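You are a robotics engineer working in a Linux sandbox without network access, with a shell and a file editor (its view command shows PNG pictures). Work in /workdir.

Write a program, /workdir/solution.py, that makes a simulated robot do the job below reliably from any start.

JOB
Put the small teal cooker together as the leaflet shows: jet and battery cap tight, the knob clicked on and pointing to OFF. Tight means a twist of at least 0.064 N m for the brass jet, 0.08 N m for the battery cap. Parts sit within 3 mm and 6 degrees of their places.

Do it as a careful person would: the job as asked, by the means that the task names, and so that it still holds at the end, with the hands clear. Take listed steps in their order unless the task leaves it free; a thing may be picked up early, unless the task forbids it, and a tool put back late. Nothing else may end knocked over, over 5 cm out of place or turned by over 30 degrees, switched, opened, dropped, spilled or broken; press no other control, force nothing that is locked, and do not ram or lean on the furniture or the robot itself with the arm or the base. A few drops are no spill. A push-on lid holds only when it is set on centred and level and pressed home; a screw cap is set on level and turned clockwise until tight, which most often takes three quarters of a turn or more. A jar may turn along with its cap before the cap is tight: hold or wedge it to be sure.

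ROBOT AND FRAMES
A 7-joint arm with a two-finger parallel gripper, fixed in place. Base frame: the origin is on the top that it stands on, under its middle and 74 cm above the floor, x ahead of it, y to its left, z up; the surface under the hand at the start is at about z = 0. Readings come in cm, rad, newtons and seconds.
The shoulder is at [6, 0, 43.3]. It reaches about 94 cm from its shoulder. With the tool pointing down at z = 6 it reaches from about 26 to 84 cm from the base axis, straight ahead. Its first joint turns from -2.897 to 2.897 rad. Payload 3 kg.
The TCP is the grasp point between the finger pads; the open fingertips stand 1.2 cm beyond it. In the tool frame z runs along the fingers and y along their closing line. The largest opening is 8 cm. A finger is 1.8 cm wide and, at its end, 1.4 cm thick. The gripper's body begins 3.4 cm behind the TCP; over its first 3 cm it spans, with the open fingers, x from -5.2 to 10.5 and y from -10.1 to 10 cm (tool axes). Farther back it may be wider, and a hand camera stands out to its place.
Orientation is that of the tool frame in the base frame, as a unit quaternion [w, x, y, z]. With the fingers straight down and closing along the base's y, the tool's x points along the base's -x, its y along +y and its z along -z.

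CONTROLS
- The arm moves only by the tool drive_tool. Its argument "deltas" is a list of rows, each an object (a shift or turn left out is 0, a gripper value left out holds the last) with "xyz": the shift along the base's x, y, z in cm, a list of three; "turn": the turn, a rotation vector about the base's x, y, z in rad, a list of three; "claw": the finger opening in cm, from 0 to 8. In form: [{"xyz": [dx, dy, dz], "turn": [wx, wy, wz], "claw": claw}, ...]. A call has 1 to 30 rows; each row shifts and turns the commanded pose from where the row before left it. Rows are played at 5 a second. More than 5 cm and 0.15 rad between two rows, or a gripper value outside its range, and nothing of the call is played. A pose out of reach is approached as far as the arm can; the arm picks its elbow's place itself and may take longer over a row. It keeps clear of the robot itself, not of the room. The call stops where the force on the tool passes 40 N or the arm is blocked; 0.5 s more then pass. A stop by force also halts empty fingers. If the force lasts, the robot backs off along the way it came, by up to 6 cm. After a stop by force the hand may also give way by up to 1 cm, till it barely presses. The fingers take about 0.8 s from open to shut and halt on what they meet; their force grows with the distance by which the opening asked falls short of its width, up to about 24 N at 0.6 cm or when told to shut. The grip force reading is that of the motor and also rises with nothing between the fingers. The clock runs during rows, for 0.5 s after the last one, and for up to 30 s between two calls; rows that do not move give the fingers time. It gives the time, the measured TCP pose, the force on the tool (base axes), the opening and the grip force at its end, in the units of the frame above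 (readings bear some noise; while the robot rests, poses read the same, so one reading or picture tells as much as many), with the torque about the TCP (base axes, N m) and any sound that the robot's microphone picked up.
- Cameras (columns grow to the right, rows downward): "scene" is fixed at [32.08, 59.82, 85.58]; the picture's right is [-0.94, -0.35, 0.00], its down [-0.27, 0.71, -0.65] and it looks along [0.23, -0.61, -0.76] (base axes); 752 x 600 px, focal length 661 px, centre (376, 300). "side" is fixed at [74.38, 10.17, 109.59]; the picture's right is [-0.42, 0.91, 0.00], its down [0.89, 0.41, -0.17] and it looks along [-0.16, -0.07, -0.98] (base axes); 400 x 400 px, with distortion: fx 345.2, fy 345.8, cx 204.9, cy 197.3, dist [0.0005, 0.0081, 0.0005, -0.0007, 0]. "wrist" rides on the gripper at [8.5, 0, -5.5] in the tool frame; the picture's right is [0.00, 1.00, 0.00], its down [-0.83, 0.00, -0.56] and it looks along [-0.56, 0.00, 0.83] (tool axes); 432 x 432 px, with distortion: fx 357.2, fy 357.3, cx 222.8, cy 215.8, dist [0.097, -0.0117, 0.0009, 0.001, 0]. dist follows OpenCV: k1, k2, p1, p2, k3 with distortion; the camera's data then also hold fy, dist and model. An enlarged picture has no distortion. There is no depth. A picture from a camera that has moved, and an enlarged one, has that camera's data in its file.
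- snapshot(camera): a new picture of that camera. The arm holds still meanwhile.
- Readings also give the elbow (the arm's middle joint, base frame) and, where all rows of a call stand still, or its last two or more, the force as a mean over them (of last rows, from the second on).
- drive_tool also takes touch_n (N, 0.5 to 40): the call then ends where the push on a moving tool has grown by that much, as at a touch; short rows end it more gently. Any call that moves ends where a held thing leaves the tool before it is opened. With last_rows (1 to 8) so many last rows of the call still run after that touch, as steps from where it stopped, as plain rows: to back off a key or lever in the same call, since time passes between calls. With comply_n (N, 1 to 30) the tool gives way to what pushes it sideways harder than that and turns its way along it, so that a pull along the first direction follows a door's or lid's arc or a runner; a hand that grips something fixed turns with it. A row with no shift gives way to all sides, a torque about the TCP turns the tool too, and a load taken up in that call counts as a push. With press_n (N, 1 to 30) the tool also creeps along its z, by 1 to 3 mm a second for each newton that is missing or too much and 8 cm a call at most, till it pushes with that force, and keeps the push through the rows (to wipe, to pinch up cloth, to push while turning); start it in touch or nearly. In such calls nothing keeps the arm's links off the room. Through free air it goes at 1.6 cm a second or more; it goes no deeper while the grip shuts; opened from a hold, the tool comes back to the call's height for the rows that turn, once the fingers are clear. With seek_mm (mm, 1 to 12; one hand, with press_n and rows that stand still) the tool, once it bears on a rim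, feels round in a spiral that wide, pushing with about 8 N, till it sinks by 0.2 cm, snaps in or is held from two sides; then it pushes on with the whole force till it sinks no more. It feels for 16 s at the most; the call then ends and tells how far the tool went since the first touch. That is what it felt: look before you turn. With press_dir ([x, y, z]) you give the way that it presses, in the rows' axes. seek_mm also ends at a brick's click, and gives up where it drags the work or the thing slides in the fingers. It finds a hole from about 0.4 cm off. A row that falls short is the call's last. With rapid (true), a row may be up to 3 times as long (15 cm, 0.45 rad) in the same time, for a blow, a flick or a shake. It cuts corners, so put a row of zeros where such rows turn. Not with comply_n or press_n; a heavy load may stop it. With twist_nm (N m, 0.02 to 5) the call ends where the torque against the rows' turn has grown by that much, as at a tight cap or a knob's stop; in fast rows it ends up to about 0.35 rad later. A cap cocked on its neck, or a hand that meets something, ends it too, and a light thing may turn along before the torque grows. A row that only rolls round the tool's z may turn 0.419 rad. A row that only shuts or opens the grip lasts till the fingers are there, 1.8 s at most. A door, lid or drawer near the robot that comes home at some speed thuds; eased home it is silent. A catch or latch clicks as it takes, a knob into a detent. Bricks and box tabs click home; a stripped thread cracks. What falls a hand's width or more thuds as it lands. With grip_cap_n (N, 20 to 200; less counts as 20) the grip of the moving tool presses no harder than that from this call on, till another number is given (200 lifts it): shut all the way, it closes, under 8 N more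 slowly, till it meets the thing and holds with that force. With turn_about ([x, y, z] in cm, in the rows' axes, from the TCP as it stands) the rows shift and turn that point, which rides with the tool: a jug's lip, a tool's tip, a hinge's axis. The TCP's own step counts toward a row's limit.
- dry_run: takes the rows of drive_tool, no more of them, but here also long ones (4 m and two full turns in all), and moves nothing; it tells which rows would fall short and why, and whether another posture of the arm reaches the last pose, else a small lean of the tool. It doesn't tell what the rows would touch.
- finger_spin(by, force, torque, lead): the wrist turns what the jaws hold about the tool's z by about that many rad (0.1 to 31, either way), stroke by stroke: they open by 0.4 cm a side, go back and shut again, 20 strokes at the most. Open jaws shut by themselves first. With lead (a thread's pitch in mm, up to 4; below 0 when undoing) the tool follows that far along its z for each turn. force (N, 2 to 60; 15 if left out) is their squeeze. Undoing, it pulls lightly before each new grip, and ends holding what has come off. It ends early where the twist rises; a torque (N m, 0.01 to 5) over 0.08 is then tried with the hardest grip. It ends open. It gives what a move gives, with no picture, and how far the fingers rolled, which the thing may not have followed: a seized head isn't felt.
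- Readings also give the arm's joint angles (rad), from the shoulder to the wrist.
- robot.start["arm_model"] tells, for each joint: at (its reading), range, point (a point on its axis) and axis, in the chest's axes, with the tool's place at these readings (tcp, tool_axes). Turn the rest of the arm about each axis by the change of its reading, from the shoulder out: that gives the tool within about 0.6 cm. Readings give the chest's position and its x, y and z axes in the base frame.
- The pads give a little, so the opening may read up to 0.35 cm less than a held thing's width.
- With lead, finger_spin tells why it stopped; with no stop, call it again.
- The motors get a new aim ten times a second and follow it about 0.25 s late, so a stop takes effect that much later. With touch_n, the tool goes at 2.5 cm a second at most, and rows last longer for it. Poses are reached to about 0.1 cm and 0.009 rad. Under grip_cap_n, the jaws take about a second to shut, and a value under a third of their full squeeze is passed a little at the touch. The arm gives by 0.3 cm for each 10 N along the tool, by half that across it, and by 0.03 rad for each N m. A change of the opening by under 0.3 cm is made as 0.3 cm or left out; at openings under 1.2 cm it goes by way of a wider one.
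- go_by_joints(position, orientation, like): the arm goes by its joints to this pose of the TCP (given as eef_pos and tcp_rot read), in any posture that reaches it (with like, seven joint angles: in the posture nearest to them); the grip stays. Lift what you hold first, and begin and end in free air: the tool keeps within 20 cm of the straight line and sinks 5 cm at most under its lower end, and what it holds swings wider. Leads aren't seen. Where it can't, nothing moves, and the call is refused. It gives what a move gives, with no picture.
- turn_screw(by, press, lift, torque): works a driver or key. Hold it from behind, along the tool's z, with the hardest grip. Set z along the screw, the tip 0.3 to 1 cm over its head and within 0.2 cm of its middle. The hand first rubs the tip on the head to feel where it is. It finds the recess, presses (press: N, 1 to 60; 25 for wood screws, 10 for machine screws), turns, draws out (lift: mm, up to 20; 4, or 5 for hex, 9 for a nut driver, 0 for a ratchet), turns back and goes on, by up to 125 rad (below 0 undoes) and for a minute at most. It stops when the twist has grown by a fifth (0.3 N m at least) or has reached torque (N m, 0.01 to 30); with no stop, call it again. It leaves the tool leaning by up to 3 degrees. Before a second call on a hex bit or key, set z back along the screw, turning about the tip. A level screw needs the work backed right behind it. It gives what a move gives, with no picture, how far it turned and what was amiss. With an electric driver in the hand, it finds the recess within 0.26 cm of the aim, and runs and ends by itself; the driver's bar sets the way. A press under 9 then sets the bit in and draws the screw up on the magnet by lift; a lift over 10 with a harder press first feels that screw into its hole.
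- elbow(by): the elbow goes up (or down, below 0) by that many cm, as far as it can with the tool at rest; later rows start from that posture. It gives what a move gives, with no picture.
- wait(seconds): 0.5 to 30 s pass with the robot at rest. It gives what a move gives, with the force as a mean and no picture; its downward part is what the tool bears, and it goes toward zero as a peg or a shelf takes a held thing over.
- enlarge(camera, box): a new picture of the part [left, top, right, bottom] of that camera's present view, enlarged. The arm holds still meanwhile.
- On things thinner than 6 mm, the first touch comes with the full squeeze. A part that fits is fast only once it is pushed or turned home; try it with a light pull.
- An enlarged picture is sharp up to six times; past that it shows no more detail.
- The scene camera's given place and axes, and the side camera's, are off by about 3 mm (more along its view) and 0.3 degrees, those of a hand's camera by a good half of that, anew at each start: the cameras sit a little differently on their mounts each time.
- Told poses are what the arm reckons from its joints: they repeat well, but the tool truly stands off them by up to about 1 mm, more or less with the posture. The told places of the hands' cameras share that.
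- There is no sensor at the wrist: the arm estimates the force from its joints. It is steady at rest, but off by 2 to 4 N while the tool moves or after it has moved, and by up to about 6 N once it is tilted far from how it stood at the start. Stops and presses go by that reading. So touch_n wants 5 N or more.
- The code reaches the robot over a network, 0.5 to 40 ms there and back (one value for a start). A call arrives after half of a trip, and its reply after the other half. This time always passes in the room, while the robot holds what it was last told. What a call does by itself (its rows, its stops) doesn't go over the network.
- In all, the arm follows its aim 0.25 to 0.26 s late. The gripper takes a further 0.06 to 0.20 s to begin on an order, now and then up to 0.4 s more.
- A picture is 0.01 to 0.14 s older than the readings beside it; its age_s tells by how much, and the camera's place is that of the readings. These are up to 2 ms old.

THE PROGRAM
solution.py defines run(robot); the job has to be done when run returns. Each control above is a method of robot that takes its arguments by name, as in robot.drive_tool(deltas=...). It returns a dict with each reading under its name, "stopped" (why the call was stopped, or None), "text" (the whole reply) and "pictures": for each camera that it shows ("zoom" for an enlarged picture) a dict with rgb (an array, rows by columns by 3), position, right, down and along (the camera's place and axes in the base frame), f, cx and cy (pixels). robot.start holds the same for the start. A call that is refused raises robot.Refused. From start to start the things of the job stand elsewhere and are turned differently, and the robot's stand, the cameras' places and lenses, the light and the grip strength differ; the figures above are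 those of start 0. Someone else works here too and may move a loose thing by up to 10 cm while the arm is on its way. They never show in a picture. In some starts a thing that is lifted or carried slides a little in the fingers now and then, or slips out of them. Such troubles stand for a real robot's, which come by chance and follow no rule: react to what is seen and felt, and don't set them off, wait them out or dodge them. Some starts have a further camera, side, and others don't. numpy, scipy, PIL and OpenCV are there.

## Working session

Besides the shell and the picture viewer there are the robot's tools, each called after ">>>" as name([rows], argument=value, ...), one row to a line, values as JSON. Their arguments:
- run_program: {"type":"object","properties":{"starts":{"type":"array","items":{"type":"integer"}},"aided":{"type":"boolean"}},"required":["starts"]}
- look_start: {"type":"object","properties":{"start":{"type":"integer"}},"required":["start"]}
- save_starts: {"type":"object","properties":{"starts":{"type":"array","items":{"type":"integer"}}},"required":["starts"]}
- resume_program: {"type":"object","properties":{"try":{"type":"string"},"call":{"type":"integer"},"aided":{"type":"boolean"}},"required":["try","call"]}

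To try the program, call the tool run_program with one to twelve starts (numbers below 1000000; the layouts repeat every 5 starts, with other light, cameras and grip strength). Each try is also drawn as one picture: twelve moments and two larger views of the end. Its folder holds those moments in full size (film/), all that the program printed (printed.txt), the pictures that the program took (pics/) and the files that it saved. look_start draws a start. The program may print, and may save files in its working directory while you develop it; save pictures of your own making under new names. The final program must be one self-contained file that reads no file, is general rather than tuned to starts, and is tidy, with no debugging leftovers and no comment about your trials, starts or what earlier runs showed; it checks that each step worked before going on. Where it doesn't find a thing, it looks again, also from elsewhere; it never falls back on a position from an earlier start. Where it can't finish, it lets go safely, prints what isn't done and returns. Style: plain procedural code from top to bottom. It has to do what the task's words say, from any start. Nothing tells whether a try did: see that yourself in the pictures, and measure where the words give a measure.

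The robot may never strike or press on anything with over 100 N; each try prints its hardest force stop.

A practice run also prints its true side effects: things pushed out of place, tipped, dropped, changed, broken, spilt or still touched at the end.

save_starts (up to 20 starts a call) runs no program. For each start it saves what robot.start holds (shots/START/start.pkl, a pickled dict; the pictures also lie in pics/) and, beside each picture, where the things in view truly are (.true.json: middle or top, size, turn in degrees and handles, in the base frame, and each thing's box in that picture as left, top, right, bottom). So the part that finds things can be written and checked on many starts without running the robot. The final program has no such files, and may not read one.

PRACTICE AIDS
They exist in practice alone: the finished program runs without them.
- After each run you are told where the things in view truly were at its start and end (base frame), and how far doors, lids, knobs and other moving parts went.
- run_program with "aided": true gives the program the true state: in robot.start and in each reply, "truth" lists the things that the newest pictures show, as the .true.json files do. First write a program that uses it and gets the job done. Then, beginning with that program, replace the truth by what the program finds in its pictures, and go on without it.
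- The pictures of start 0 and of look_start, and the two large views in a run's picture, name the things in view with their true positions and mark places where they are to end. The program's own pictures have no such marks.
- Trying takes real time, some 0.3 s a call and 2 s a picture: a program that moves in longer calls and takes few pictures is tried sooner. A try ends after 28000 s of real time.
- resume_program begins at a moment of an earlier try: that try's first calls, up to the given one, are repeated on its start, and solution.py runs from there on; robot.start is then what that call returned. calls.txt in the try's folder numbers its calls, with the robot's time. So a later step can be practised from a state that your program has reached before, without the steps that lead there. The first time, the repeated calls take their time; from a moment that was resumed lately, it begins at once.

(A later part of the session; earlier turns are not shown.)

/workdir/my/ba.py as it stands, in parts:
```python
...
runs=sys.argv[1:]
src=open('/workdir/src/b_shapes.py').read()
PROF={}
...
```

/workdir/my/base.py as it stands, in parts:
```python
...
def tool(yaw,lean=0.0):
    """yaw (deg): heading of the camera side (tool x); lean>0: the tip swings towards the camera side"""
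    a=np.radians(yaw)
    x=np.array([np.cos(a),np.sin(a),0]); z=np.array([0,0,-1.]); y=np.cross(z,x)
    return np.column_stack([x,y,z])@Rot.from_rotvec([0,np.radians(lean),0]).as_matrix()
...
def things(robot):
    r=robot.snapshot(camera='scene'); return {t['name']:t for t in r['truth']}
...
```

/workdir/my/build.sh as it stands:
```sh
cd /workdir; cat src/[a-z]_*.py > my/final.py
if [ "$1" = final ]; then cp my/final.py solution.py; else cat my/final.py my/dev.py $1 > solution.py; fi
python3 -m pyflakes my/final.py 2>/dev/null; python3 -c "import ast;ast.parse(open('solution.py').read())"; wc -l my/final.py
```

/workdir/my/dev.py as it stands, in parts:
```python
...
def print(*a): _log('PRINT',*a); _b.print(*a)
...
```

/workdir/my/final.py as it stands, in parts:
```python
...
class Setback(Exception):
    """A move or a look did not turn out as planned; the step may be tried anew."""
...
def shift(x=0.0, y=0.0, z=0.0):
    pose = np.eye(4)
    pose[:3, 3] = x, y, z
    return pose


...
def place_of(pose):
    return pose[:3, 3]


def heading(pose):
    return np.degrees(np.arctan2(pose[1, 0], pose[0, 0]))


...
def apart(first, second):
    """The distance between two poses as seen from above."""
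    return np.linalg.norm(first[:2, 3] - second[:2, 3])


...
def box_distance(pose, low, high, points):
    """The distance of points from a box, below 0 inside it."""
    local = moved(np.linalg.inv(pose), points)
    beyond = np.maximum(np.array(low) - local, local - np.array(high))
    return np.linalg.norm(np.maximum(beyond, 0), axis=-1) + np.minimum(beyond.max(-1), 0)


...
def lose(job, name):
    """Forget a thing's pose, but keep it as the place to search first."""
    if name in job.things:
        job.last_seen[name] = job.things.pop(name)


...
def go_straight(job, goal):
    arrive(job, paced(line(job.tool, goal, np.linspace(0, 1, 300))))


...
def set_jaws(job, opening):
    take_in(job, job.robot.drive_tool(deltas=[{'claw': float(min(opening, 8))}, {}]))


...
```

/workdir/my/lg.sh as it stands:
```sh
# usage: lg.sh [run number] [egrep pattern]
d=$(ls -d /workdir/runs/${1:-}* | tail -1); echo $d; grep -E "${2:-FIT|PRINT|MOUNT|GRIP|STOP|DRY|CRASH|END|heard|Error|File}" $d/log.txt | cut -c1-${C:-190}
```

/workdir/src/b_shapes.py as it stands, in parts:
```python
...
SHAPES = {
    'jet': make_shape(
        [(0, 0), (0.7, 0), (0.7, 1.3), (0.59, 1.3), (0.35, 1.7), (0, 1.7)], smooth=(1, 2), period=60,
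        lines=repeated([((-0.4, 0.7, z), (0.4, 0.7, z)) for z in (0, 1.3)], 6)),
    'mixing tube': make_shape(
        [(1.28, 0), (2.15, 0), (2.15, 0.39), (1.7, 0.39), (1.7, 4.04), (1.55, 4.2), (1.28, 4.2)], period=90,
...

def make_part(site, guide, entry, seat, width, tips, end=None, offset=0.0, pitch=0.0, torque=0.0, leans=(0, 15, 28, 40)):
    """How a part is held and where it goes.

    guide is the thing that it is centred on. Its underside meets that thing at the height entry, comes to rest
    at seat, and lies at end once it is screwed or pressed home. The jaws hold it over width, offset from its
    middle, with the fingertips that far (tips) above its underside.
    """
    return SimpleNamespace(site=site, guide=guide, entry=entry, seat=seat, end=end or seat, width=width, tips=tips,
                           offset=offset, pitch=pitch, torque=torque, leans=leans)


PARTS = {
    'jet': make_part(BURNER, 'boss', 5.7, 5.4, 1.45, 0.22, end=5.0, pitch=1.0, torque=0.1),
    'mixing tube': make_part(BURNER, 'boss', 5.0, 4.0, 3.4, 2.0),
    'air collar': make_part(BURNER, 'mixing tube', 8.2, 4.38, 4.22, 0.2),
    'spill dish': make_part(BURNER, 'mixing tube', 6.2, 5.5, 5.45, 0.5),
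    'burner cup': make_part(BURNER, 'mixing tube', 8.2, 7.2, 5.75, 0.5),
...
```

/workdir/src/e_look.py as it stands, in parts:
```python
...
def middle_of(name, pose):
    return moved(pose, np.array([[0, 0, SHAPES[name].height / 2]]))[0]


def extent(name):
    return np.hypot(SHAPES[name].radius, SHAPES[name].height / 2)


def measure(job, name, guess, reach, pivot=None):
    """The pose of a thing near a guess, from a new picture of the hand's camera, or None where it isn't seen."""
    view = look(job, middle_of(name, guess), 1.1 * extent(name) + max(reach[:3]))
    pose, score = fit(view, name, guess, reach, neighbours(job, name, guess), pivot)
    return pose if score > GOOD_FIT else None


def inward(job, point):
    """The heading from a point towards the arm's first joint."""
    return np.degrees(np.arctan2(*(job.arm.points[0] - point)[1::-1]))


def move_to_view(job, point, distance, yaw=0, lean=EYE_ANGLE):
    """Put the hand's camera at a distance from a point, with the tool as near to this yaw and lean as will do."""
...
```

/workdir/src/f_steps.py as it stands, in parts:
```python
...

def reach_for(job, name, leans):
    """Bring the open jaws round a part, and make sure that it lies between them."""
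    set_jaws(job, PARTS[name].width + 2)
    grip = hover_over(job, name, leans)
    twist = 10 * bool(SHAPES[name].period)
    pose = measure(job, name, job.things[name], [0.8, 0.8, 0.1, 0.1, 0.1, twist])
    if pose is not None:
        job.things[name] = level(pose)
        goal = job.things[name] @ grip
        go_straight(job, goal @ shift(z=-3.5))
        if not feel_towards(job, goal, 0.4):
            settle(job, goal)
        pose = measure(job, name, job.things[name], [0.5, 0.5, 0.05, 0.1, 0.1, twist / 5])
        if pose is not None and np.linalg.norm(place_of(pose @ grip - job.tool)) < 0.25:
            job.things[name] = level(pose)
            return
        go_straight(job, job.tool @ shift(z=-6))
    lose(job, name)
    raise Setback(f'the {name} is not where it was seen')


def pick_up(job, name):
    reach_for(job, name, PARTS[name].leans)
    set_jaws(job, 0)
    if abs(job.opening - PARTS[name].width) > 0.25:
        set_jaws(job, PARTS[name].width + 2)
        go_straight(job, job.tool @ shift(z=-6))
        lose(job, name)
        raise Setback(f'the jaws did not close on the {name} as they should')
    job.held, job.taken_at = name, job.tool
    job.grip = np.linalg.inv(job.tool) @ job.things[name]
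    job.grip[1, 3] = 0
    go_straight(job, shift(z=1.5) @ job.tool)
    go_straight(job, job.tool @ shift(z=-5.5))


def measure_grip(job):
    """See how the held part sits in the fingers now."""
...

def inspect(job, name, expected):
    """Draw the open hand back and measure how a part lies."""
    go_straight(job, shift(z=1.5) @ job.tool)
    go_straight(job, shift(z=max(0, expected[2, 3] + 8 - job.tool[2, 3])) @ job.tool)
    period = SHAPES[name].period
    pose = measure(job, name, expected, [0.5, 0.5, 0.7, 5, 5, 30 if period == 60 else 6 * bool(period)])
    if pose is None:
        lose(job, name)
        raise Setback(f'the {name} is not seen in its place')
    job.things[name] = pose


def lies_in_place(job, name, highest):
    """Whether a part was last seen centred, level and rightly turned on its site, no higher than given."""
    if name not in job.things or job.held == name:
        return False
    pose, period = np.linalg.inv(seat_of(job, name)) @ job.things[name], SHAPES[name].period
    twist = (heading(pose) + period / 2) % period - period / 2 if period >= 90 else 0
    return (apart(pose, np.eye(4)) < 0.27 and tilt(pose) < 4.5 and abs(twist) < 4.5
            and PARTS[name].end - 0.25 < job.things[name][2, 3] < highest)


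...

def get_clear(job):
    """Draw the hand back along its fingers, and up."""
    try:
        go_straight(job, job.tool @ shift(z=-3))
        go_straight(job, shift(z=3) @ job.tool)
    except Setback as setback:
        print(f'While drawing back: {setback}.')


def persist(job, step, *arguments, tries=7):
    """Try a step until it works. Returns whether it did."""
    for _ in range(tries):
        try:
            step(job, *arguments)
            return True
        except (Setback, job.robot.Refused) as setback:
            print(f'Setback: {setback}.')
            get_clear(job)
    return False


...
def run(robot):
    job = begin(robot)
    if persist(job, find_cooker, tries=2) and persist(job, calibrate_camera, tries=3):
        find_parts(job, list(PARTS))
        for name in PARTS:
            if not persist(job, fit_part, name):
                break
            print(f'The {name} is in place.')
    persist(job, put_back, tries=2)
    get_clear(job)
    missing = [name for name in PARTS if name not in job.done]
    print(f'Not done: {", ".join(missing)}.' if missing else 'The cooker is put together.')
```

```bash
cd /workdir && python3 - <<'EOF'
p='src/f_steps.py'; s=open(p).read()
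def rep(a,b,n=1):
    global s
    assert s.count(a)>=1,a
    s=s.replace(a,b)
old=s[s.index('def inspect('):s.index('def lies_in_place(')]
new='''def inspect(job, name, expected):
    """Draw the open hand back and measure how a part lies, from a second side where it seems amiss."""
    get_clear(job)
    middle, period = middle_of(name, expected), SHAPES[name].period
    for swing in (0, 80):
        move_to_view(job, middle, 12 + 2 * extent(name), heading(job.tool) - inward(job, middle) + swing, 0)
        pose = measure(job, name, expected, [0.5, 0.5, 0.7, 5, 5, 30 if period == 60 else 6 * bool(period)])
        if pose is not None:
            sight = middle_of(name, pose) - place_of(job.tool @ job.eye)
            job.things[name] = shift(*sight * np.clip(place_of(expected - pose) @ sight / (sight @ sight), -0.015, 0.015)) @ pose
            if lies_in_place(job, name, expected[2, 3] + 0.2):
                return
    if pose is None:
        lose(job, name)
        raise Setback(f'the {name} is not seen in its place')


'''
s=s.replace(old,new)
old=s[s.index('def get_clear('):s.index('def persist(')]
s=s.replace(old,'')
rep('''def reach_for(''','''def get_clear(job):
    """Lift the hand off its work: straight up, or along its fingers where the robot's stand is near."""
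    if box_distance(*job.boxes['plate'], place_of(job.tool)[None])[0] < 9:
        go_straight(job, shift(z=1.5) @ job.tool)
        go_straight(job, job.tool @ shift(z=-5.5))
    else:
        below = [pose[2, 3] + SHAPES[name].height for name, pose in job.things.items()
                 if name not in ('cooker', job.held) and apart(pose, job.tool) < SHAPES[name].radius + 3]
        lowest = job.things[job.held][2, 3] if job.held else job.tool[2, 3] - 1.5
        go_straight(job, shift(z=np.clip(max(below + [4]) + 1.5 - lowest, 0, 12)) @ job.tool)


def reach_for(''')
rep("set_jaws(job, PARTS[name].width + 2)","set_jaws(job, PARTS[name].width + PARTS[name].play)")
rep("go_straight(job, job.tool @ shift(z=-6))","get_clear(job)")
rep('''    go_straight(job, shift(z=1.5) @ job.tool)
    go_straight(job, job.tool @ shift(z=-5.5))


def measure_grip''','''    get_clear(job)


def measure_grip''')
rep('''    for _ in range(tries):
        try:
            step(job, *arguments)
            return True
        except (Setback, job.robot.Refused) as setback:
            print(f'Setback: {setback}.')
            get_clear(job)
''','''    for attempt in range(tries):
        try:
            if attempt:
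                get_clear(job)
            step(job, *arguments)
            return True
        except (Setback, job.robot.Refused) as setback:
            print(f'Setback: {setback}.')
''')
rep('''    persist(job, put_back, tries=2)
    get_clear(job)
''','''    persist(job, put_back, tries=2)
    persist(job, get_clear, tries=1)
''')
open(p,'w').write(s)
p='src/b_shapes.py'; s=open(p).read()
rep("def make_part(site, guide, entry, seat, width, tips, end=None, offset=0.0, pitch=0.0, torque=0.0, leans=(0, 15, 28, 40)):","def make_part(site, guide, entry, seat, width, tips, end=None, offset=0.0, play=2.0, pitch=0.0, torque=0.0,\n              leans=(0, 15, 28, 40)):")
rep("middle, with the fingertips that far (tips) above its underside.","middle, with the fingertips that far (tips) above its underside; they come wider than that by play.")
rep("offset=offset, pitch","offset=offset, play=play, pitch")
rep("6.2, 5.5, 5.45, 0.5)","6.2, 5.5, 5.45, 0.5, play=1.2)")
open(p,'w').write(s)
EOF
sh my/build.sh
```

```text
1120 my/final.py
```

>>> run_program(starts=[0,1,2,3], aided=true)

```text
start 0: the program ran to its end; ended at 742 s after 494 calls; force stops 0; side effects: none; picture: runs/021_start0/film.png
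truly, at the start (base frame, cm): small teal cooker middle [49.9, -8.3, 4.2], turned 136.0 degrees; mixing tube middle [39.9, 11.6, 3.1], turned 138.0 degrees; copper air collar middle [33.7, 16.9, 1.7], turned 138.0 degrees; spill dish middle [27.7, 5.4, 1.8], turned 138.0 degrees; burner cup middle [26.2, 22.3, 2.1], turned 138.0 degrees; brass flame ring middle [42.1, 19.8, 1.9], turned 138.0 degrees; black burner disc middle [35.0, 25.9, 1.7], turned 138.0 degrees; black pot rest middle [65.6, -31.6, 4.3], turned 135.0 degrees; spark battery middle [15.4, 11.0, 3.5], turned 138.0 degrees; chrome dial ring middle [83.0, -25.7, 1.5], turned 135.0 degrees; brass jet middle [71.0, -13.7, 1.9], turned 135.0 degrees; battery cap middle [20.0, 16.0, 2.4], turned 138.0 degrees; pointer knob middle [76.9, -19.6, 2.3], turned 135.0 degrees; cooker leaflet middle [29.3, -29.4, 13.3], turned 132.0 degrees
truly, at the end (base frame, cm): small teal cooker middle [49.9, -8.3, 4.2], turned 136.0 degrees; mixing tube middle [48.7, -9.6, 6.1], turned 45.0 degrees; copper air collar middle [48.7, -9.6, 5.1], turned 94.0 degrees; spill dish middle [48.7, -9.6, 6.3], turned 109.0 degrees; burner cup middle [48.7, -9.6, 8.3], turned 79.0 degrees; brass flame ring middle [48.8, -9.6, 9.6], turned 94.0 degrees; black burner disc middle [48.8, -9.6, 10.5], turned 79.0 degrees; black pot rest middle [48.7, -9.6, 9.5], turned -44.0 degrees; spark battery middle [63.3, -4.6, 6.5], turned 167.0 degrees; chrome dial ring middle [53.3, 5.1, 6.7], turned -29.0 degrees; brass jet middle [48.7, -9.6, 5.9], turned -162.0 degrees; battery cap middle [63.3, -4.6, 8.0], turned 111.0 degrees; pointer knob middle [53.3, 5.1, 8.5], turned 135.0 degrees; cooker parts board middle [69.4, -27.7, 0.5],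 turned 135.0 degrees; cooker leaflet middle [29.3, -29.4, 13.3], turned 132.0 degrees
The jet is in place.
The mixing tube is in place.
The air collar is in place.
The spill dish is in place.
The burner cup is in place.
The flame ring is in place.
The burner disc is in place.
The battery is in place.
Setback: the battery cap is not where it was seen.
The battery cap is in place.
The dial ring is in place.
The knob is in place.
The pot rest is in place.
The cooker is put together.

start 1: the program ran to its end; ended at 188 s after 131 calls; force stops 0; side effects: none; picture: runs/021_start1/film.png
truly, at the start (base frame, cm): small teal cooker middle [28.3, -40.1, 4.2], turned 87.0 degrees; mixing tube middle [33.9, -20.9, 3.1], turned 90.0 degrees; copper air collar middle [33.7, -12.7, 1.7], turned 90.0 degrees; spill dish middle [21.1, -16.0, 1.8], turned 90.0 degrees; burner cup middle [32.6, -3.6, 2.1], turned 90.0 degrees; brass flame ring middle [41.5, -17.0, 1.9], turned 90.0 degrees; black burner disc middle [41.3, -7.6, 1.7], turned 90.0 degrees; black pot rest middle [23.2, -68.2, 4.3], turned 90.0 degrees; spark battery middle [17.0, -3.2, 3.5], turned 90.0 degrees; chrome dial ring middle [39.8, -76.3, 1.5], turned 90.0 degrees; brass jet middle [39.6, -59.3, 1.9], turned 90.0 degrees; battery cap middle [23.8, -3.1, 2.4], turned 90.0 degrees; pointer knob middle [39.7, -67.6, 2.3], turned 90.0 degrees; cooker parts board middle [29.1, -11.9, 1.1], turned 90.0 degrees
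truly, at the end (base frame, cm): small teal cooker middle [28.3, -40.1, 4.2], turned 87.0 degrees; mixing tube middle [33.9, -20.9, 3.1], turned 90.0 degrees; copper air collar middle [33.7, -12.7, 1.7], turned 90.0 degrees; spill dish middle [21.1, -16.0, 1.8], turned 90.0 degrees; burner cup middle [32.6, -3.6, 2.1], turned 90.0 degrees; brass flame ring middle [41.5, -17.0, 1.9], turned 90.0 degrees; black burner disc middle [41.3, -7.6, 1.7], turned 90.0 degrees; black pot rest middle [23.2, -68.2, 4.3], turned 90.0 degrees; spark battery middle [17.0, -3.2, 3.5], turned 90.0 degrees; chrome dial ring middle [39.8, -76.3, 1.5], turned 90.0 degrees; brass jet middle [31.1, -59.0, 1.9], turned 52.0 degrees; battery cap middle [23.8, -3.1, 2.4], turned 90.0 degrees; pointer knob middle [39.7, -67.6, 2.3], turned 90.0 degrees; cooker parts board middle [28.7, -68.2, 0.5], turned 90.0 degrees; cooker leaflet middle [-1.7, -40.5, 13.3], turned 84.0 degrees
Setback: the jet is not where it was seen.
Setback: the jet is not where it was seen.
Setback: the jet is not where it was seen.
Setback: the jet is not where it was seen.
Setback: the jet is not where it was seen.
Setback: the jet is not where it was seen.
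Setback: the jet is not where it was seen.
Not done: jet, mixing tube, air collar, spill dish, burner cup, flame ring, burner disc, battery, battery cap, dial ring, knob, pot rest.

start 2: the program ran to its end; ended at 1136 s after 743 calls; force stops 0; side effects: none; picture: runs/021_start2/film.png
truly, at the start (base frame, cm): small teal cooker middle [49.1, -7.9, 4.2], turned 136.0 degrees; mixing tube middle [39.8, 11.4, 3.1], turned 139.0 degrees; copper air collar middle [33.5, 16.7, 1.7], turned 139.0 degrees; spill dish middle [27.6, 5.1, 1.8], turned 139.0 degrees; burner cup middle [26.0, 21.9, 2.1], turned 139.0 degrees; brass flame ring middle [41.9, 19.6, 1.9], turned 139.0 degrees; black burner disc middle [34.7, 25.7, 1.7], turned 139.0 degrees; black pot rest middle [65.9, -30.9, 4.3], turned 136.0 degrees; spark battery middle [15.4, 10.5, 3.5], turned 139.0 degrees; chrome dial ring middle [83.3, -24.8, 1.5], turned 136.0 degrees; brass jet middle [71.2, -12.9, 1.9], turned 136.0 degrees; battery cap middle [19.8, 15.6, 2.4], turned 139.0 degrees; pointer knob middle [77.1, -18.7, 2.3], turned 136.0 degrees; cooker parts board middle [29.9, 13.7, 1.1], turned 139.0 degrees
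truly, at the end (base frame, cm): small teal cooker middle [49.1, -7.9, 4.2], turned 136.0 degrees; mixing tube middle [47.8, -9.2, 6.1], turned 48.0 degrees; copper air collar middle [47.8, -9.2, 5.1], turned 95.0 degrees; spill dish middle [47.8, -9.2, 6.3], turned 140.0 degrees; burner cup middle [47.7, -9.2, 8.3], turned 81.0 degrees; brass flame ring middle [47.7, -9.2, 9.6], turned 95.0 degrees; black burner disc middle [47.6, -9.2, 10.5], turned 80.0 degrees; black pot rest middle [65.9, -30.9, 4.3], turned 136.0 degrees; spark battery middle [62.4, -4.2, 6.5], turned 95.0 degrees; chrome dial ring middle [83.3, -24.8, 1.5], turned 136.0 degrees; brass jet middle [47.8, -9.2, 5.9], turned -160.0 degrees; battery cap middle [61.9, -4.2, 8.8], turned 109.0 degrees; pointer knob middle [77.1, -18.7, 2.3], turned 136.0 degrees; cooker parts board middle [29.9, 13.7, 1.1], turned 139.0 degrees
The jet is in place.
The mixing tube is in place.
The air collar is in place.
The spill dish is in place.
The burner cup is in place.
The flame ring is in place.
The burner disc is in place.
The battery is in place.
Setback: the battery cap is not seen in its place.
Setback: the battery cap was not found.
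Setback: the battery cap was not found.
Setback: the battery cap was not found.
Setback: the battery cap was not found.
Setback: the battery cap was not found.
Setback: the battery cap was not found.
Not done: battery cap, dial ring, knob, pot rest.

start 3: the program ran to its end; ended at 303 s after 313 calls; force stops 6, the hardest at 46 N; side effects: none; picture: runs/021_start3/film.png
truly, at the start (base frame, cm): small teal cooker middle [49.8, -6.2, 4.2], turned 140.0 degrees; mixing tube middle [39.6, 11.2, 3.1], turned 134.0 degrees; copper air collar middle [33.7, 17.0, 1.7], turned 134.0 degrees; spill dish middle [26.9, 5.9, 1.8], turned 134.0 degrees; burner cup middle [26.7, 22.8, 2.1], turned 134.0 degrees; brass flame ring middle [42.4, 19.2, 1.9], turned 134.0 degrees; black burner disc middle [35.8, 25.8, 1.7], turned 134.0 degrees; black pot rest middle [66.0, -31.4, 4.3], turned 134.0 degrees; spark battery middle [15.1, 12.4, 3.5], turned 134.0 degrees; chrome dial ring middle [83.6, -25.8, 1.5], turned 134.0 degrees; brass jet middle [71.8, -13.6, 1.9], turned 134.0 degrees; battery cap middle [20.0, 17.1, 2.4], turned 134.0 degrees; pointer knob middle [77.6, -19.6, 2.3], turned 134.0 degrees; cooker leaflet middle [26.3, -29.8, 13.3], turned 130.0 degrees
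truly, at the end (base frame, cm): small teal cooker middle [49.8, -6.2, 4.2], turned 140.0 degrees; mixing tube middle [39.6, 11.2, 3.1], turned 134.0 degrees; copper air collar middle [33.7, 17.0, 1.7], turned 134.0 degrees; spill dish middle [26.9, 5.9, 1.8], turned 134.0 degrees; burner cup middle [26.7, 22.8, 2.1], turned 134.0 degrees; brass flame ring middle [42.4, 19.2, 1.9], turned 134.0 degrees; black burner disc middle [35.8, 25.8, 1.7], turned 134.0 degrees; black pot rest middle [66.0, -31.4, 4.3], turned 134.0 degrees; spark battery middle [15.1, 12.4, 3.5], turned 134.0 degrees; chrome dial ring middle [83.6, -25.8, 1.5], turned 134.0 degrees; brass jet middle [71.9, -13.4, 1.9], turned 146.0 degrees; battery cap middle [20.0, 17.1, 2.4], turned 134.0 degrees; pointer knob middle [77.6, -19.6, 2.3], turned 134.0 degrees; cooker parts board middle [70.0, -27.6, 0.5], turned 134.0 degrees
Setback: the jet does not go into its place.
Setback: a move was stopped: stopped in row 17: the force on the tool passed its limit at 46 N (the readings are from after the stop); the commanded pose is now the measured one.
Setback: a move was stopped: stopped in row 17: the force on the tool passed its limit at 46 N (the readings are from after the stop); the commanded pose is now the measured one.
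Setback: a move was stopped: stopped in row 17: the force on the tool passed its limit at 40 N (the readings are from after the stop); the commanded pose is now the measured one.
Setback: a move was stopped: stopped in row 17: the force on the tool passed its limit at 41 N (the readings are from after the stop); the commanded pose is now the measured one.
Setback: a move was stopped: stopped in row 17: the force on the tool passed its limit at 40 N (the readings are from after the stop); the commanded pose is now the measured one.
Setback: a move was stopped: stopped in row 18: the force on the tool passed its limit at 44 N (the readings are from after the stop); the commanded pose is now the measured one.
Not done: jet, mixing tube, air collar, spill dish, burner cup, flame ring, burner disc, battery, battery cap, dial ring, knob, pot rest.
```

```bash
cd /workdir; C=170 sh my/lg.sh 021_start1 "FIT.*jet|PRINT|GRIP|STOP|DRY|END" | head -24; C=200 sh my/lg.sh 021_start3 "." | awk '$1>=39 && $1<=82' | grep -v " fit v" | sed 's/ J \[.*\]//' | cut -c1-170 | head -70
```

```text
/workdir/runs/021_start1
33 28 FIT v19 closeup |jet| s 0.06 [44.34 -1.90 1.00] yaw 2.2 tilt 0.0 d [-0.02 -0.02 -0.00] t 0.2 TRUE err [4.74 57.40 -0.00] tilt 0 yaw 90.0
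40 40 FIT v24 closeup |jet| s 0.77 [39.58 -59.27 1.00] yaw 0.6 tilt 0.0 d [-0.05 0.00 0.00] t 0.2 TRUE err [-0.02 0.03 0.00] tilt 0 yaw 90.0
43 46 GRIP jet yaw 61 lean 15
44 46 FIT v25 reach_for |jet| s 0.43 [38.88 -59.26 1.08] yaw 61.0 tilt 0.0 d [-0.32 0.61 0.08] t 0.8 TRUE err [0.68 -0.06 0.08] tilt 1 yaw 89.0
51 55 FIT v26 reach_for |jet| s 0.02 [38.66 -58.61 1.08] yaw 61.0 tilt 0.0 d [0.45 0.51 0.00] t 0.2 TRUE err [7.56 0.39 0.08] tilt 0 yaw 52.0
52 57 PRINT Setback: the jet is not where it was seen.
57 61 FIT v28 closeup |jet| s 0.60 [31.10 -59.01 1.00] yaw 22.2 tilt 0.0 d [-0.01 -0.01 0.00] t 0.2 TRUE err [-0.00 -0.01 0.00] tilt 0 yaw 52.0
60 70 GRIP jet yaw -98 lean 28
61 70 FIT v29 reach_for |jet| s 0.78 [31.07 -58.97 1.05] yaw -97.7 tilt 0.0 d [-0.04 -0.03 0.05] t 0.9 TRUE err [-0.03 0.03 0.05] tilt 0 yaw 52.0
63 73 . drive_tool 9 touch [31.19 -57.94 4.66] F [0.2 -1.3 -0.3] op 3.42 J [-1.07 0.93 -0.18 1.79 -1.48 0.11 -1.13]  STOP stopped in row 5: the force on the tool changed 
64 73 FIT v30 reach_for |jet| s 0.69 [31.10 -59.01 1.06] yaw -97.7 tilt 0.0 d [0.04 0.03 0.01] t 0.2 TRUE err [-0.00 -0.01 0.06] tilt 0 yaw 52.0
65 74 PRINT Setback: the jet is not where it was seen.
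70 82 FIT v32 closeup |jet| s 0.79 [31.08 -58.98 1.00] yaw 22.9 tilt 0.0 d [-0.01 -0.02 0.00] t 0.2 TRUE err [-0.02 0.02 0.00] tilt 0 yaw 52.0
73 92 GRIP jet yaw -98 lean 28
74 92 FIT v33 reach_for |jet| s 0.78 [31.10 -59.02 1.10] yaw -97.4 tilt 0.0 d [0.04 0.03 0.10] t 0.9 TRUE err [-0.00 -0.02 0.10] tilt 0 yaw 52.0
76 96 . drive_tool 9 touch [31.22 -58.15 4.64] F [-0.2 -1.0 0.4] op 3.42 J [-1.07 0.93 -0.18 1.79 -1.44 0.11 -1.18]  STOP stopped in row 6: the force on the tool changed 
77 96 FIT v34 reach_for |jet| s 0.66 [31.08 -59.02 1.11] yaw -96.0 tilt 0.0 d [0.01 -0.02 0.00] t 0.2 TRUE err [-0.02 -0.02 0.11] tilt 0 yaw 52.0
78 97 PRINT Setback: the jet is not where it was seen.
83 105 FIT v36 closeup |jet| s 0.78 [31.08 -58.98 1.00] yaw 22.9 tilt 0.0 d [0.01 0.00 0.00] t 0.2 TRUE err [-0.02 0.02 0.00] tilt 0 yaw 52.0
86 115 GRIP jet yaw -97 lean 28
87 115 FIT v37 reach_for |jet| s 0.78 [31.07 -59.02 1.11] yaw -97.4 tilt 0.0 d [0.04 -0.01 0.10] t 0.8 TRUE err [-0.03 -0.02 0.11] tilt 0 yaw 52.0
89 118 . drive_tool 9 touch [31.23 -58.10 4.64] F [1.1 -0.3 1.3] op 3.42 J [-1.05 0.93 -0.20 1.79 -1.44 0.10 -1.16]  STOP stopped in row 6: the force on the tool changed 
90 118 FIT v38 reach_for |jet| s 0.67 [31.10 -59.03 1.11] yaw -97.5 tilt 0.0 d [0.01 0.03 0.01] t 0.2 TRUE err [0.00 -0.03 0.11] tilt 0 yaw 52.0
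39 38 FIT v24 closeup |jet| s 0.72 [71.88 -13.54 1.00] yaw -16.3 tilt 0.0 d [-0.04 -0.05 0.00] t 0.1 TRUE err [0.08 0.06 0.00] tilt 0 yaw 134.0
39 38 > fit_part jet
39 38 > pick_up jet
40 43 . drive_tool 2  [68.04 -22.17 27.62] F [1.4 0.6 -1.6] op 3.47  
40 43 > hover_over jet
42 46 . drive_tool 11  [72.28 -14.92 9.37] F [1.4 1.9 2.5] op 3.47  
42 46 GRIP jet yaw 103 lean 15
43 46 FIT v25 reach_for |jet| s 0.41 [71.84 -13.63 1.08] yaw 103.7 tilt 0.0 d [-0.08 0.06 0.08] t 0.8 TRUE err [0.04 -0.03 0.08] tilt 0 yaw 134.0
44 47 . drive_tool 3  [72.07 -14.54 6.14] F [-0.1 -0.7 0.1] op 3.47  
45 50 . drive_tool 9 touch [71.68 -13.66 2.67] F [1.1 -1.5 0.8] op 3.47  
46 51 . drive_tool 3  [71.90 -13.57 2.70] F [2.3 0.0 1.8] op 3.47  
47 52 . drive_tool 3  [71.90 -13.67 2.70] F [0.2 1.0 0.1] op 3.47  
48 53 . drive_tool 3  [71.78 -13.64 2.71] F [-0.6 -2.2 2.0] op 3.47  
49 54 . drive_tool 3  [71.89 -13.64 2.70] F [-1.5 -2.0 1.1] op 3.47  
50 54 FIT v26 reach_for |jet| s 0.55 [71.80 -13.61 1.13] yaw 103.7 tilt 0.0 d [0.02 0.03 0.05] t 0.2 TRUE err [0.00 -0.01 0.13] tilt 0 yaw 134.0
51 56 . drive_tool 2  [71.89 -13.63 2.72] F [-0.1 -2.9 1.1] op 1.5  
52 57 . drive_tool 4  [71.84 -13.59 7.12] F [1.1 -0.1 -1.0] op 1.5  
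52 57 > set_down jet
54 60 . drive_tool 12  [51.73 -8.23 12.61] F [1.8 -1.2 -0.3] op 1.5  
55 60 FIT v27 carry_to_cooker |boss| s 0.49 [48.70 -7.67 4.02] yaw 139.6 tilt 0.0 d [0.02 -0.00 0.02] t 0.1 
56 60 FIT v28 measure_grip |jet| s 0.49 [51.69 -8.27 11.09] yaw 169.4 tilt 0.5 d [-0.01 0.05 0.08] t 0.1 TRUE err [-0.01 -0.07 0.19] tilt 1 yaw -160.0
57 62 . drive_tool 4  [48.73 -7.66 8.63] F [0.5 -0.4 -0.3] op 1.5  
58 62 FIT v29 measure_grip |jet| s 0.47 [48.70 -7.69 7.10] yaw 169.4 tilt 0.1 d [-0.00 -0.01 -0.02] t 0.1 TRUE err [-0.00 -0.09 0.20] tilt 1 yaw -160.0
59 63 . drive_tool 3  [48.76 -7.65 8.64] F [0.5 -1.1 -1.1] op 1.5  
60 65 . drive_tool 5 touch [48.66 -7.66 7.61] F [2.1 0.2 0.2] op 1.5  
61 66 . drive_tool 3  [48.78 -7.66 7.62] F [-0.1 -1.1 0.0] op 1.5  
62 67 . drive_tool 3  [48.76 -7.62 7.66] F [0.6 -2.1 1.2] op 1.5  
63 68 . drive_tool 3  [48.73 -7.59 7.63] F [1.0 -0.3 1.4] op 1.5  
64 69 . drive_tool 3  [48.70 -7.68 7.63] F [1.6 0.8 -1.3] op 1.5  
65 71 . drive_tool 10 touch [48.72 -7.67 7.19] F [-3.0 -0.6 0.0] op 1.5  STOP stopped in row 6: the force on the tool changed by as much as was aske
66 71 FIT v30 measure_grip |jet| s 0.55 [48.68 -7.70 5.64] yaw 169.4 tilt 0.1 d [0.01 -0.00 -0.02] t 0.1 TRUE err [-0.02 -0.10 0.14] tilt 0 yaw -160.0
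67 72 . drive_tool 3  [48.67 -7.68 7.88] F [-0.5 -0.5 0.2] op 1.5  
68 72 FIT v31 measure_grip |jet| s 0.55 [48.66 -7.68 6.31] yaw 169.3 tilt 0.1 d [-0.02 -0.03 -0.02] t 0.2 TRUE err [-0.04 -0.08 0.11] tilt 0 yaw -160.0
69 73 . drive_tool 3  [48.78 -7.69 7.83] F [1.3 -0.6 -0.6] op 1.5  
70 74 . drive_tool 1 touch [48.68 -7.70 7.73] F [-0.4 -1.3 0.7] op 1.5  
71 75 . drive_tool 3  [48.69 -7.64 7.67] F [1.0 -0.7 -0.8] op 1.5  
72 76 . drive_tool 3  [48.69 -7.64 7.67] F [1.3 -0.7 -0.9] op 1.5  
73 77 . drive_tool 3  [48.69 -7.73 7.68] F [-0.5 -1.5 0.2] op 1.5  
74 79 . drive_tool 3  [48.76 -7.66 7.64] F [-0.2 -3.5 0.3] op 1.5  
75 80 . drive_tool 10 touch [48.70 -7.66 7.13] F [1.0 -0.9 0.9] op 1.5  STOP stopped in row 6: the force on the tool changed by as much as was aske
76 80 FIT v32 measure_grip |jet| s 0.54 [48.67 -7.68 5.55] yaw 169.8 tilt 0.1 d [0.00 0.02 -0.01] t 0.1 TRUE err [-0.03 -0.08 0.15] tilt 0 yaw -158.0
77 82 . drive_tool 3  [48.82 -7.67 7.76] F [1.6 -3.8 -1.0] op 1.5  
78 82 FIT v33 measure_grip |jet| s 0.53 [48.76 -7.67 6.18] yaw 169.8 tilt 0.2 d [0.04 -0.01 0.00] t 0.1 TRUE err [-0.04 -0.07 0.18] tilt 0 yaw -158.0
79 83 . drive_tool 3  [48.80 -7.67 7.73] F [1.3 -2.5 -0.3] op 1.5  
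80 84 . drive_tool 1 touch [48.91 -7.68 7.71] F [1.6 -0.8 -1.5] op 1.5  
81 85 . drive_tool 3  [48.82 -7.67 7.68] F [1.7 -1.6 -0.6] op 1.5  
82 86 . drive_tool 3  [48.81 -7.66 7.67] F [2.0 -1.0 -1.5] op 1.5  
```

```bash
cd /workdir && grep -h END runs/021_start*/log.txt; grep -E -B9 -A3 -m1 "passed its limit" runs/021_start3/log.txt | grep -v " fit v" | cut -c1-175; echo; awk '/> fit_part battery cap/{f=1} f' runs/021_start2/log.txt | grep -v " fit v" | sed 's/ J \[.*\]//' | cut -c1-170 | awk '/> set_down/{f=1} f' | head -32
```

```text
494 742 END real 902 cpu 45
131 188 END real 220 cpu 39
743 1136 END real 1243 cpu 199
313 303 END real 450 cpu 41
199 192 FIT v60 find_cooker |stem| s 0.74 [52.26 7.58 6.11] yaw 139.3 tilt 0.0 d [-0.17 -0.16 -0.09] t 0.3 
200 192 FIT v61 find_cooker |battery tube| s 0.18 [63.51 -2.68 6.10] yaw 139.3 tilt 0.0 d [-1.39 0.28 -0.10] t 0.3 
202 195 . drive_tool 11  [48.86 27.15 35.99] F [2.5 -3.3 -0.4] op 1.5 J [0.24 0.34 0.36 1.78 -0.09 1.63 0.08]  
206 199 . drive_tool 11  [56.70 -2.24 26.79] F [1.8 -0.6 0.3] op 1.5 J [-0.10 0.44 0.07 1.86 -0.03 1.44 0.02]  
207 199 FIT v64 find_cooker |boss| s 0.72 [48.56 -7.53 4.00] yaw 139.4 tilt 0.0 d [-0.27 -0.05 -0.00] t 0.3 
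208 199 FIT v65 find_cooker |stem| s 0.74 [52.24 7.54 6.20] yaw 139.4 tilt 0.0 d [-0.25 -0.08 0.00] t 0.2 
209 199 FIT v66 find_cooker |battery tube| s 0.21 [63.36 -2.64 6.20] yaw 139.4 tilt 0.0 d [-1.32 0.40 -0.00] t 0.2 
211 204 . drive_tool 18  [27.34 -45.73 34.97] F [1.6 3.2 -0.3] op 1.5 J [-0.73 0.36 -0.44 1.80 0.09 1.61 -0.09]  STOP stopped in row 17: the force on the tool passed its limit
211 204 PRINT Setback: a move was stopped: stopped in row 17: the force on the tool passed its limit at 46 N (the readings are from after the stop); the commanded pose is now 
212 205 . drive_tool 3  [27.35 -45.73 34.98] F [3.2 3.9 -1.0] op 1.5 J [-0.73 0.36 -0.44 1.80 0.09 1.61 -0.10]  
212 205 > fit_part jet

317 455 > set_down battery cap
319 458 . drive_tool 15  [63.79 -4.20 16.19] F [2.5 2.4 -0.4] op 2.81  
320 458 FIT v86 carry_to_cooker |battery tube| s 0.59 [62.32 -4.23 6.26] yaw 136.0 tilt 0.0 d [0.03 0.04 0.06] t 0.2 
321 458 FIT v87 measure_grip |battery cap| s 0.40 [64.00 -4.20 13.57] yaw -178.9 tilt 0.2 d [-0.19 -0.00 -0.31] t 0.1 TRUE err [0.10 0.00 -0.23] tilt 0 yaw 110.0
322 460 . drive_tool 4  [62.19 -4.27 12.50] F [0.7 2.3 -1.1] op 2.81  
323 460 FIT v88 measure_grip |battery cap| s 0.35 [62.37 -4.28 9.83] yaw -178.9 tilt 0.5 d [0.03 -0.00 -0.05] t 0.1 TRUE err [0.07 -0.08 -0.27] tilt 0 yaw 110.0
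324 461 . drive_tool 3  [62.10 -4.20 12.47] F [1.1 1.3 -2.1] op 2.81  
325 463 . drive_tool 7 touch [62.07 -4.18 10.83] F [0.1 1.2 -0.3] op 2.81  
326 464 . drive_tool 3  [62.08 -4.17 10.91] F [-0.5 0.5 -1.4] op 2.81  
327 466 . drive_tool 3  [62.17 -4.28 10.92] F [-1.7 1.2 -1.4] op 2.81  
328 467 . drive_tool 3  [62.06 -4.26 10.77] F [1.0 1.3 0.5] op 2.81  
329 468 . drive_tool 3  [62.17 -4.19 10.90] F [0.9 2.0 -0.8] op 2.81  
330 470 . drive_tool 13 touch [62.15 -4.25 10.13] F [-1.9 0.5 2.3] op 2.81  STOP stopped in row 9: the force on the tool changed by as much as was aske
331 470 FIT v89 measure_grip |battery cap| s 0.38 [62.36 -4.25 7.45] yaw -179.4 tilt 0.3 d [0.00 -0.00 -0.01] t 0.1 TRUE err [0.16 -0.05 -0.35] tilt 1 yaw 109.0
332 471 . drive_tool 2  [62.15 -4.25 10.12] F [-1.6 0.7 1.6] op 4.03  
333 472 . drive_tool 3  [62.06 -4.23 13.10] F [0.9 1.0 -1.6] op 4.03  
335 475 . drive_tool 8  [62.01 -4.24 16.24] F [0.2 1.6 -0.6] op 4.03  
336 475 FIT v90 inspect |battery cap| s 0.29 [62.37 -4.36 6.47] yaw -179.0 tilt 0.6 d [-0.05 0.14 -0.70] t 0.2 TRUE err [0.47 -0.16 -0.43] tilt 21 yaw 109.0
338 478 . drive_tool 14  [62.25 -4.57 16.25] F [2.2 -0.3 2.6] op 4.03  
339 478 FIT v91 inspect |battery cap| s 0.12 [62.15 -4.46 7.87] yaw -179.0 tilt 0.2 d [0.17 0.22 0.70] t 0.2 TRUE err [0.25 -0.26 0.97] tilt 21 yaw 109.0
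339 478 PRINT Setback: the battery cap is not seen in its place.
340 480 . drive_tool 3  [62.25 -4.58 16.25] F [2.0 0.0 3.0] op 4.03  
340 480 > fit_part battery cap
340 480 > search
342 484 . drive_tool 16  [66.16 -4.51 21.62] F [-0.6 -1.1 0.4] op 4.03  
343 484 > search
345 488 . drive_tool 13  [63.90 -0.74 31.63] F [0.4 0.9 -1.3] op 4.03  
346 488 > search
348 493 . drive_tool 11  [33.18 14.20 27.59] F [1.5 0.7 2.1] op 4.03  
349 493 > search
351 497 . drive_tool 17  [66.25 -24.98 27.65] F [0.0 -0.3 -0.7] op 4.03  
352 497 > search
```

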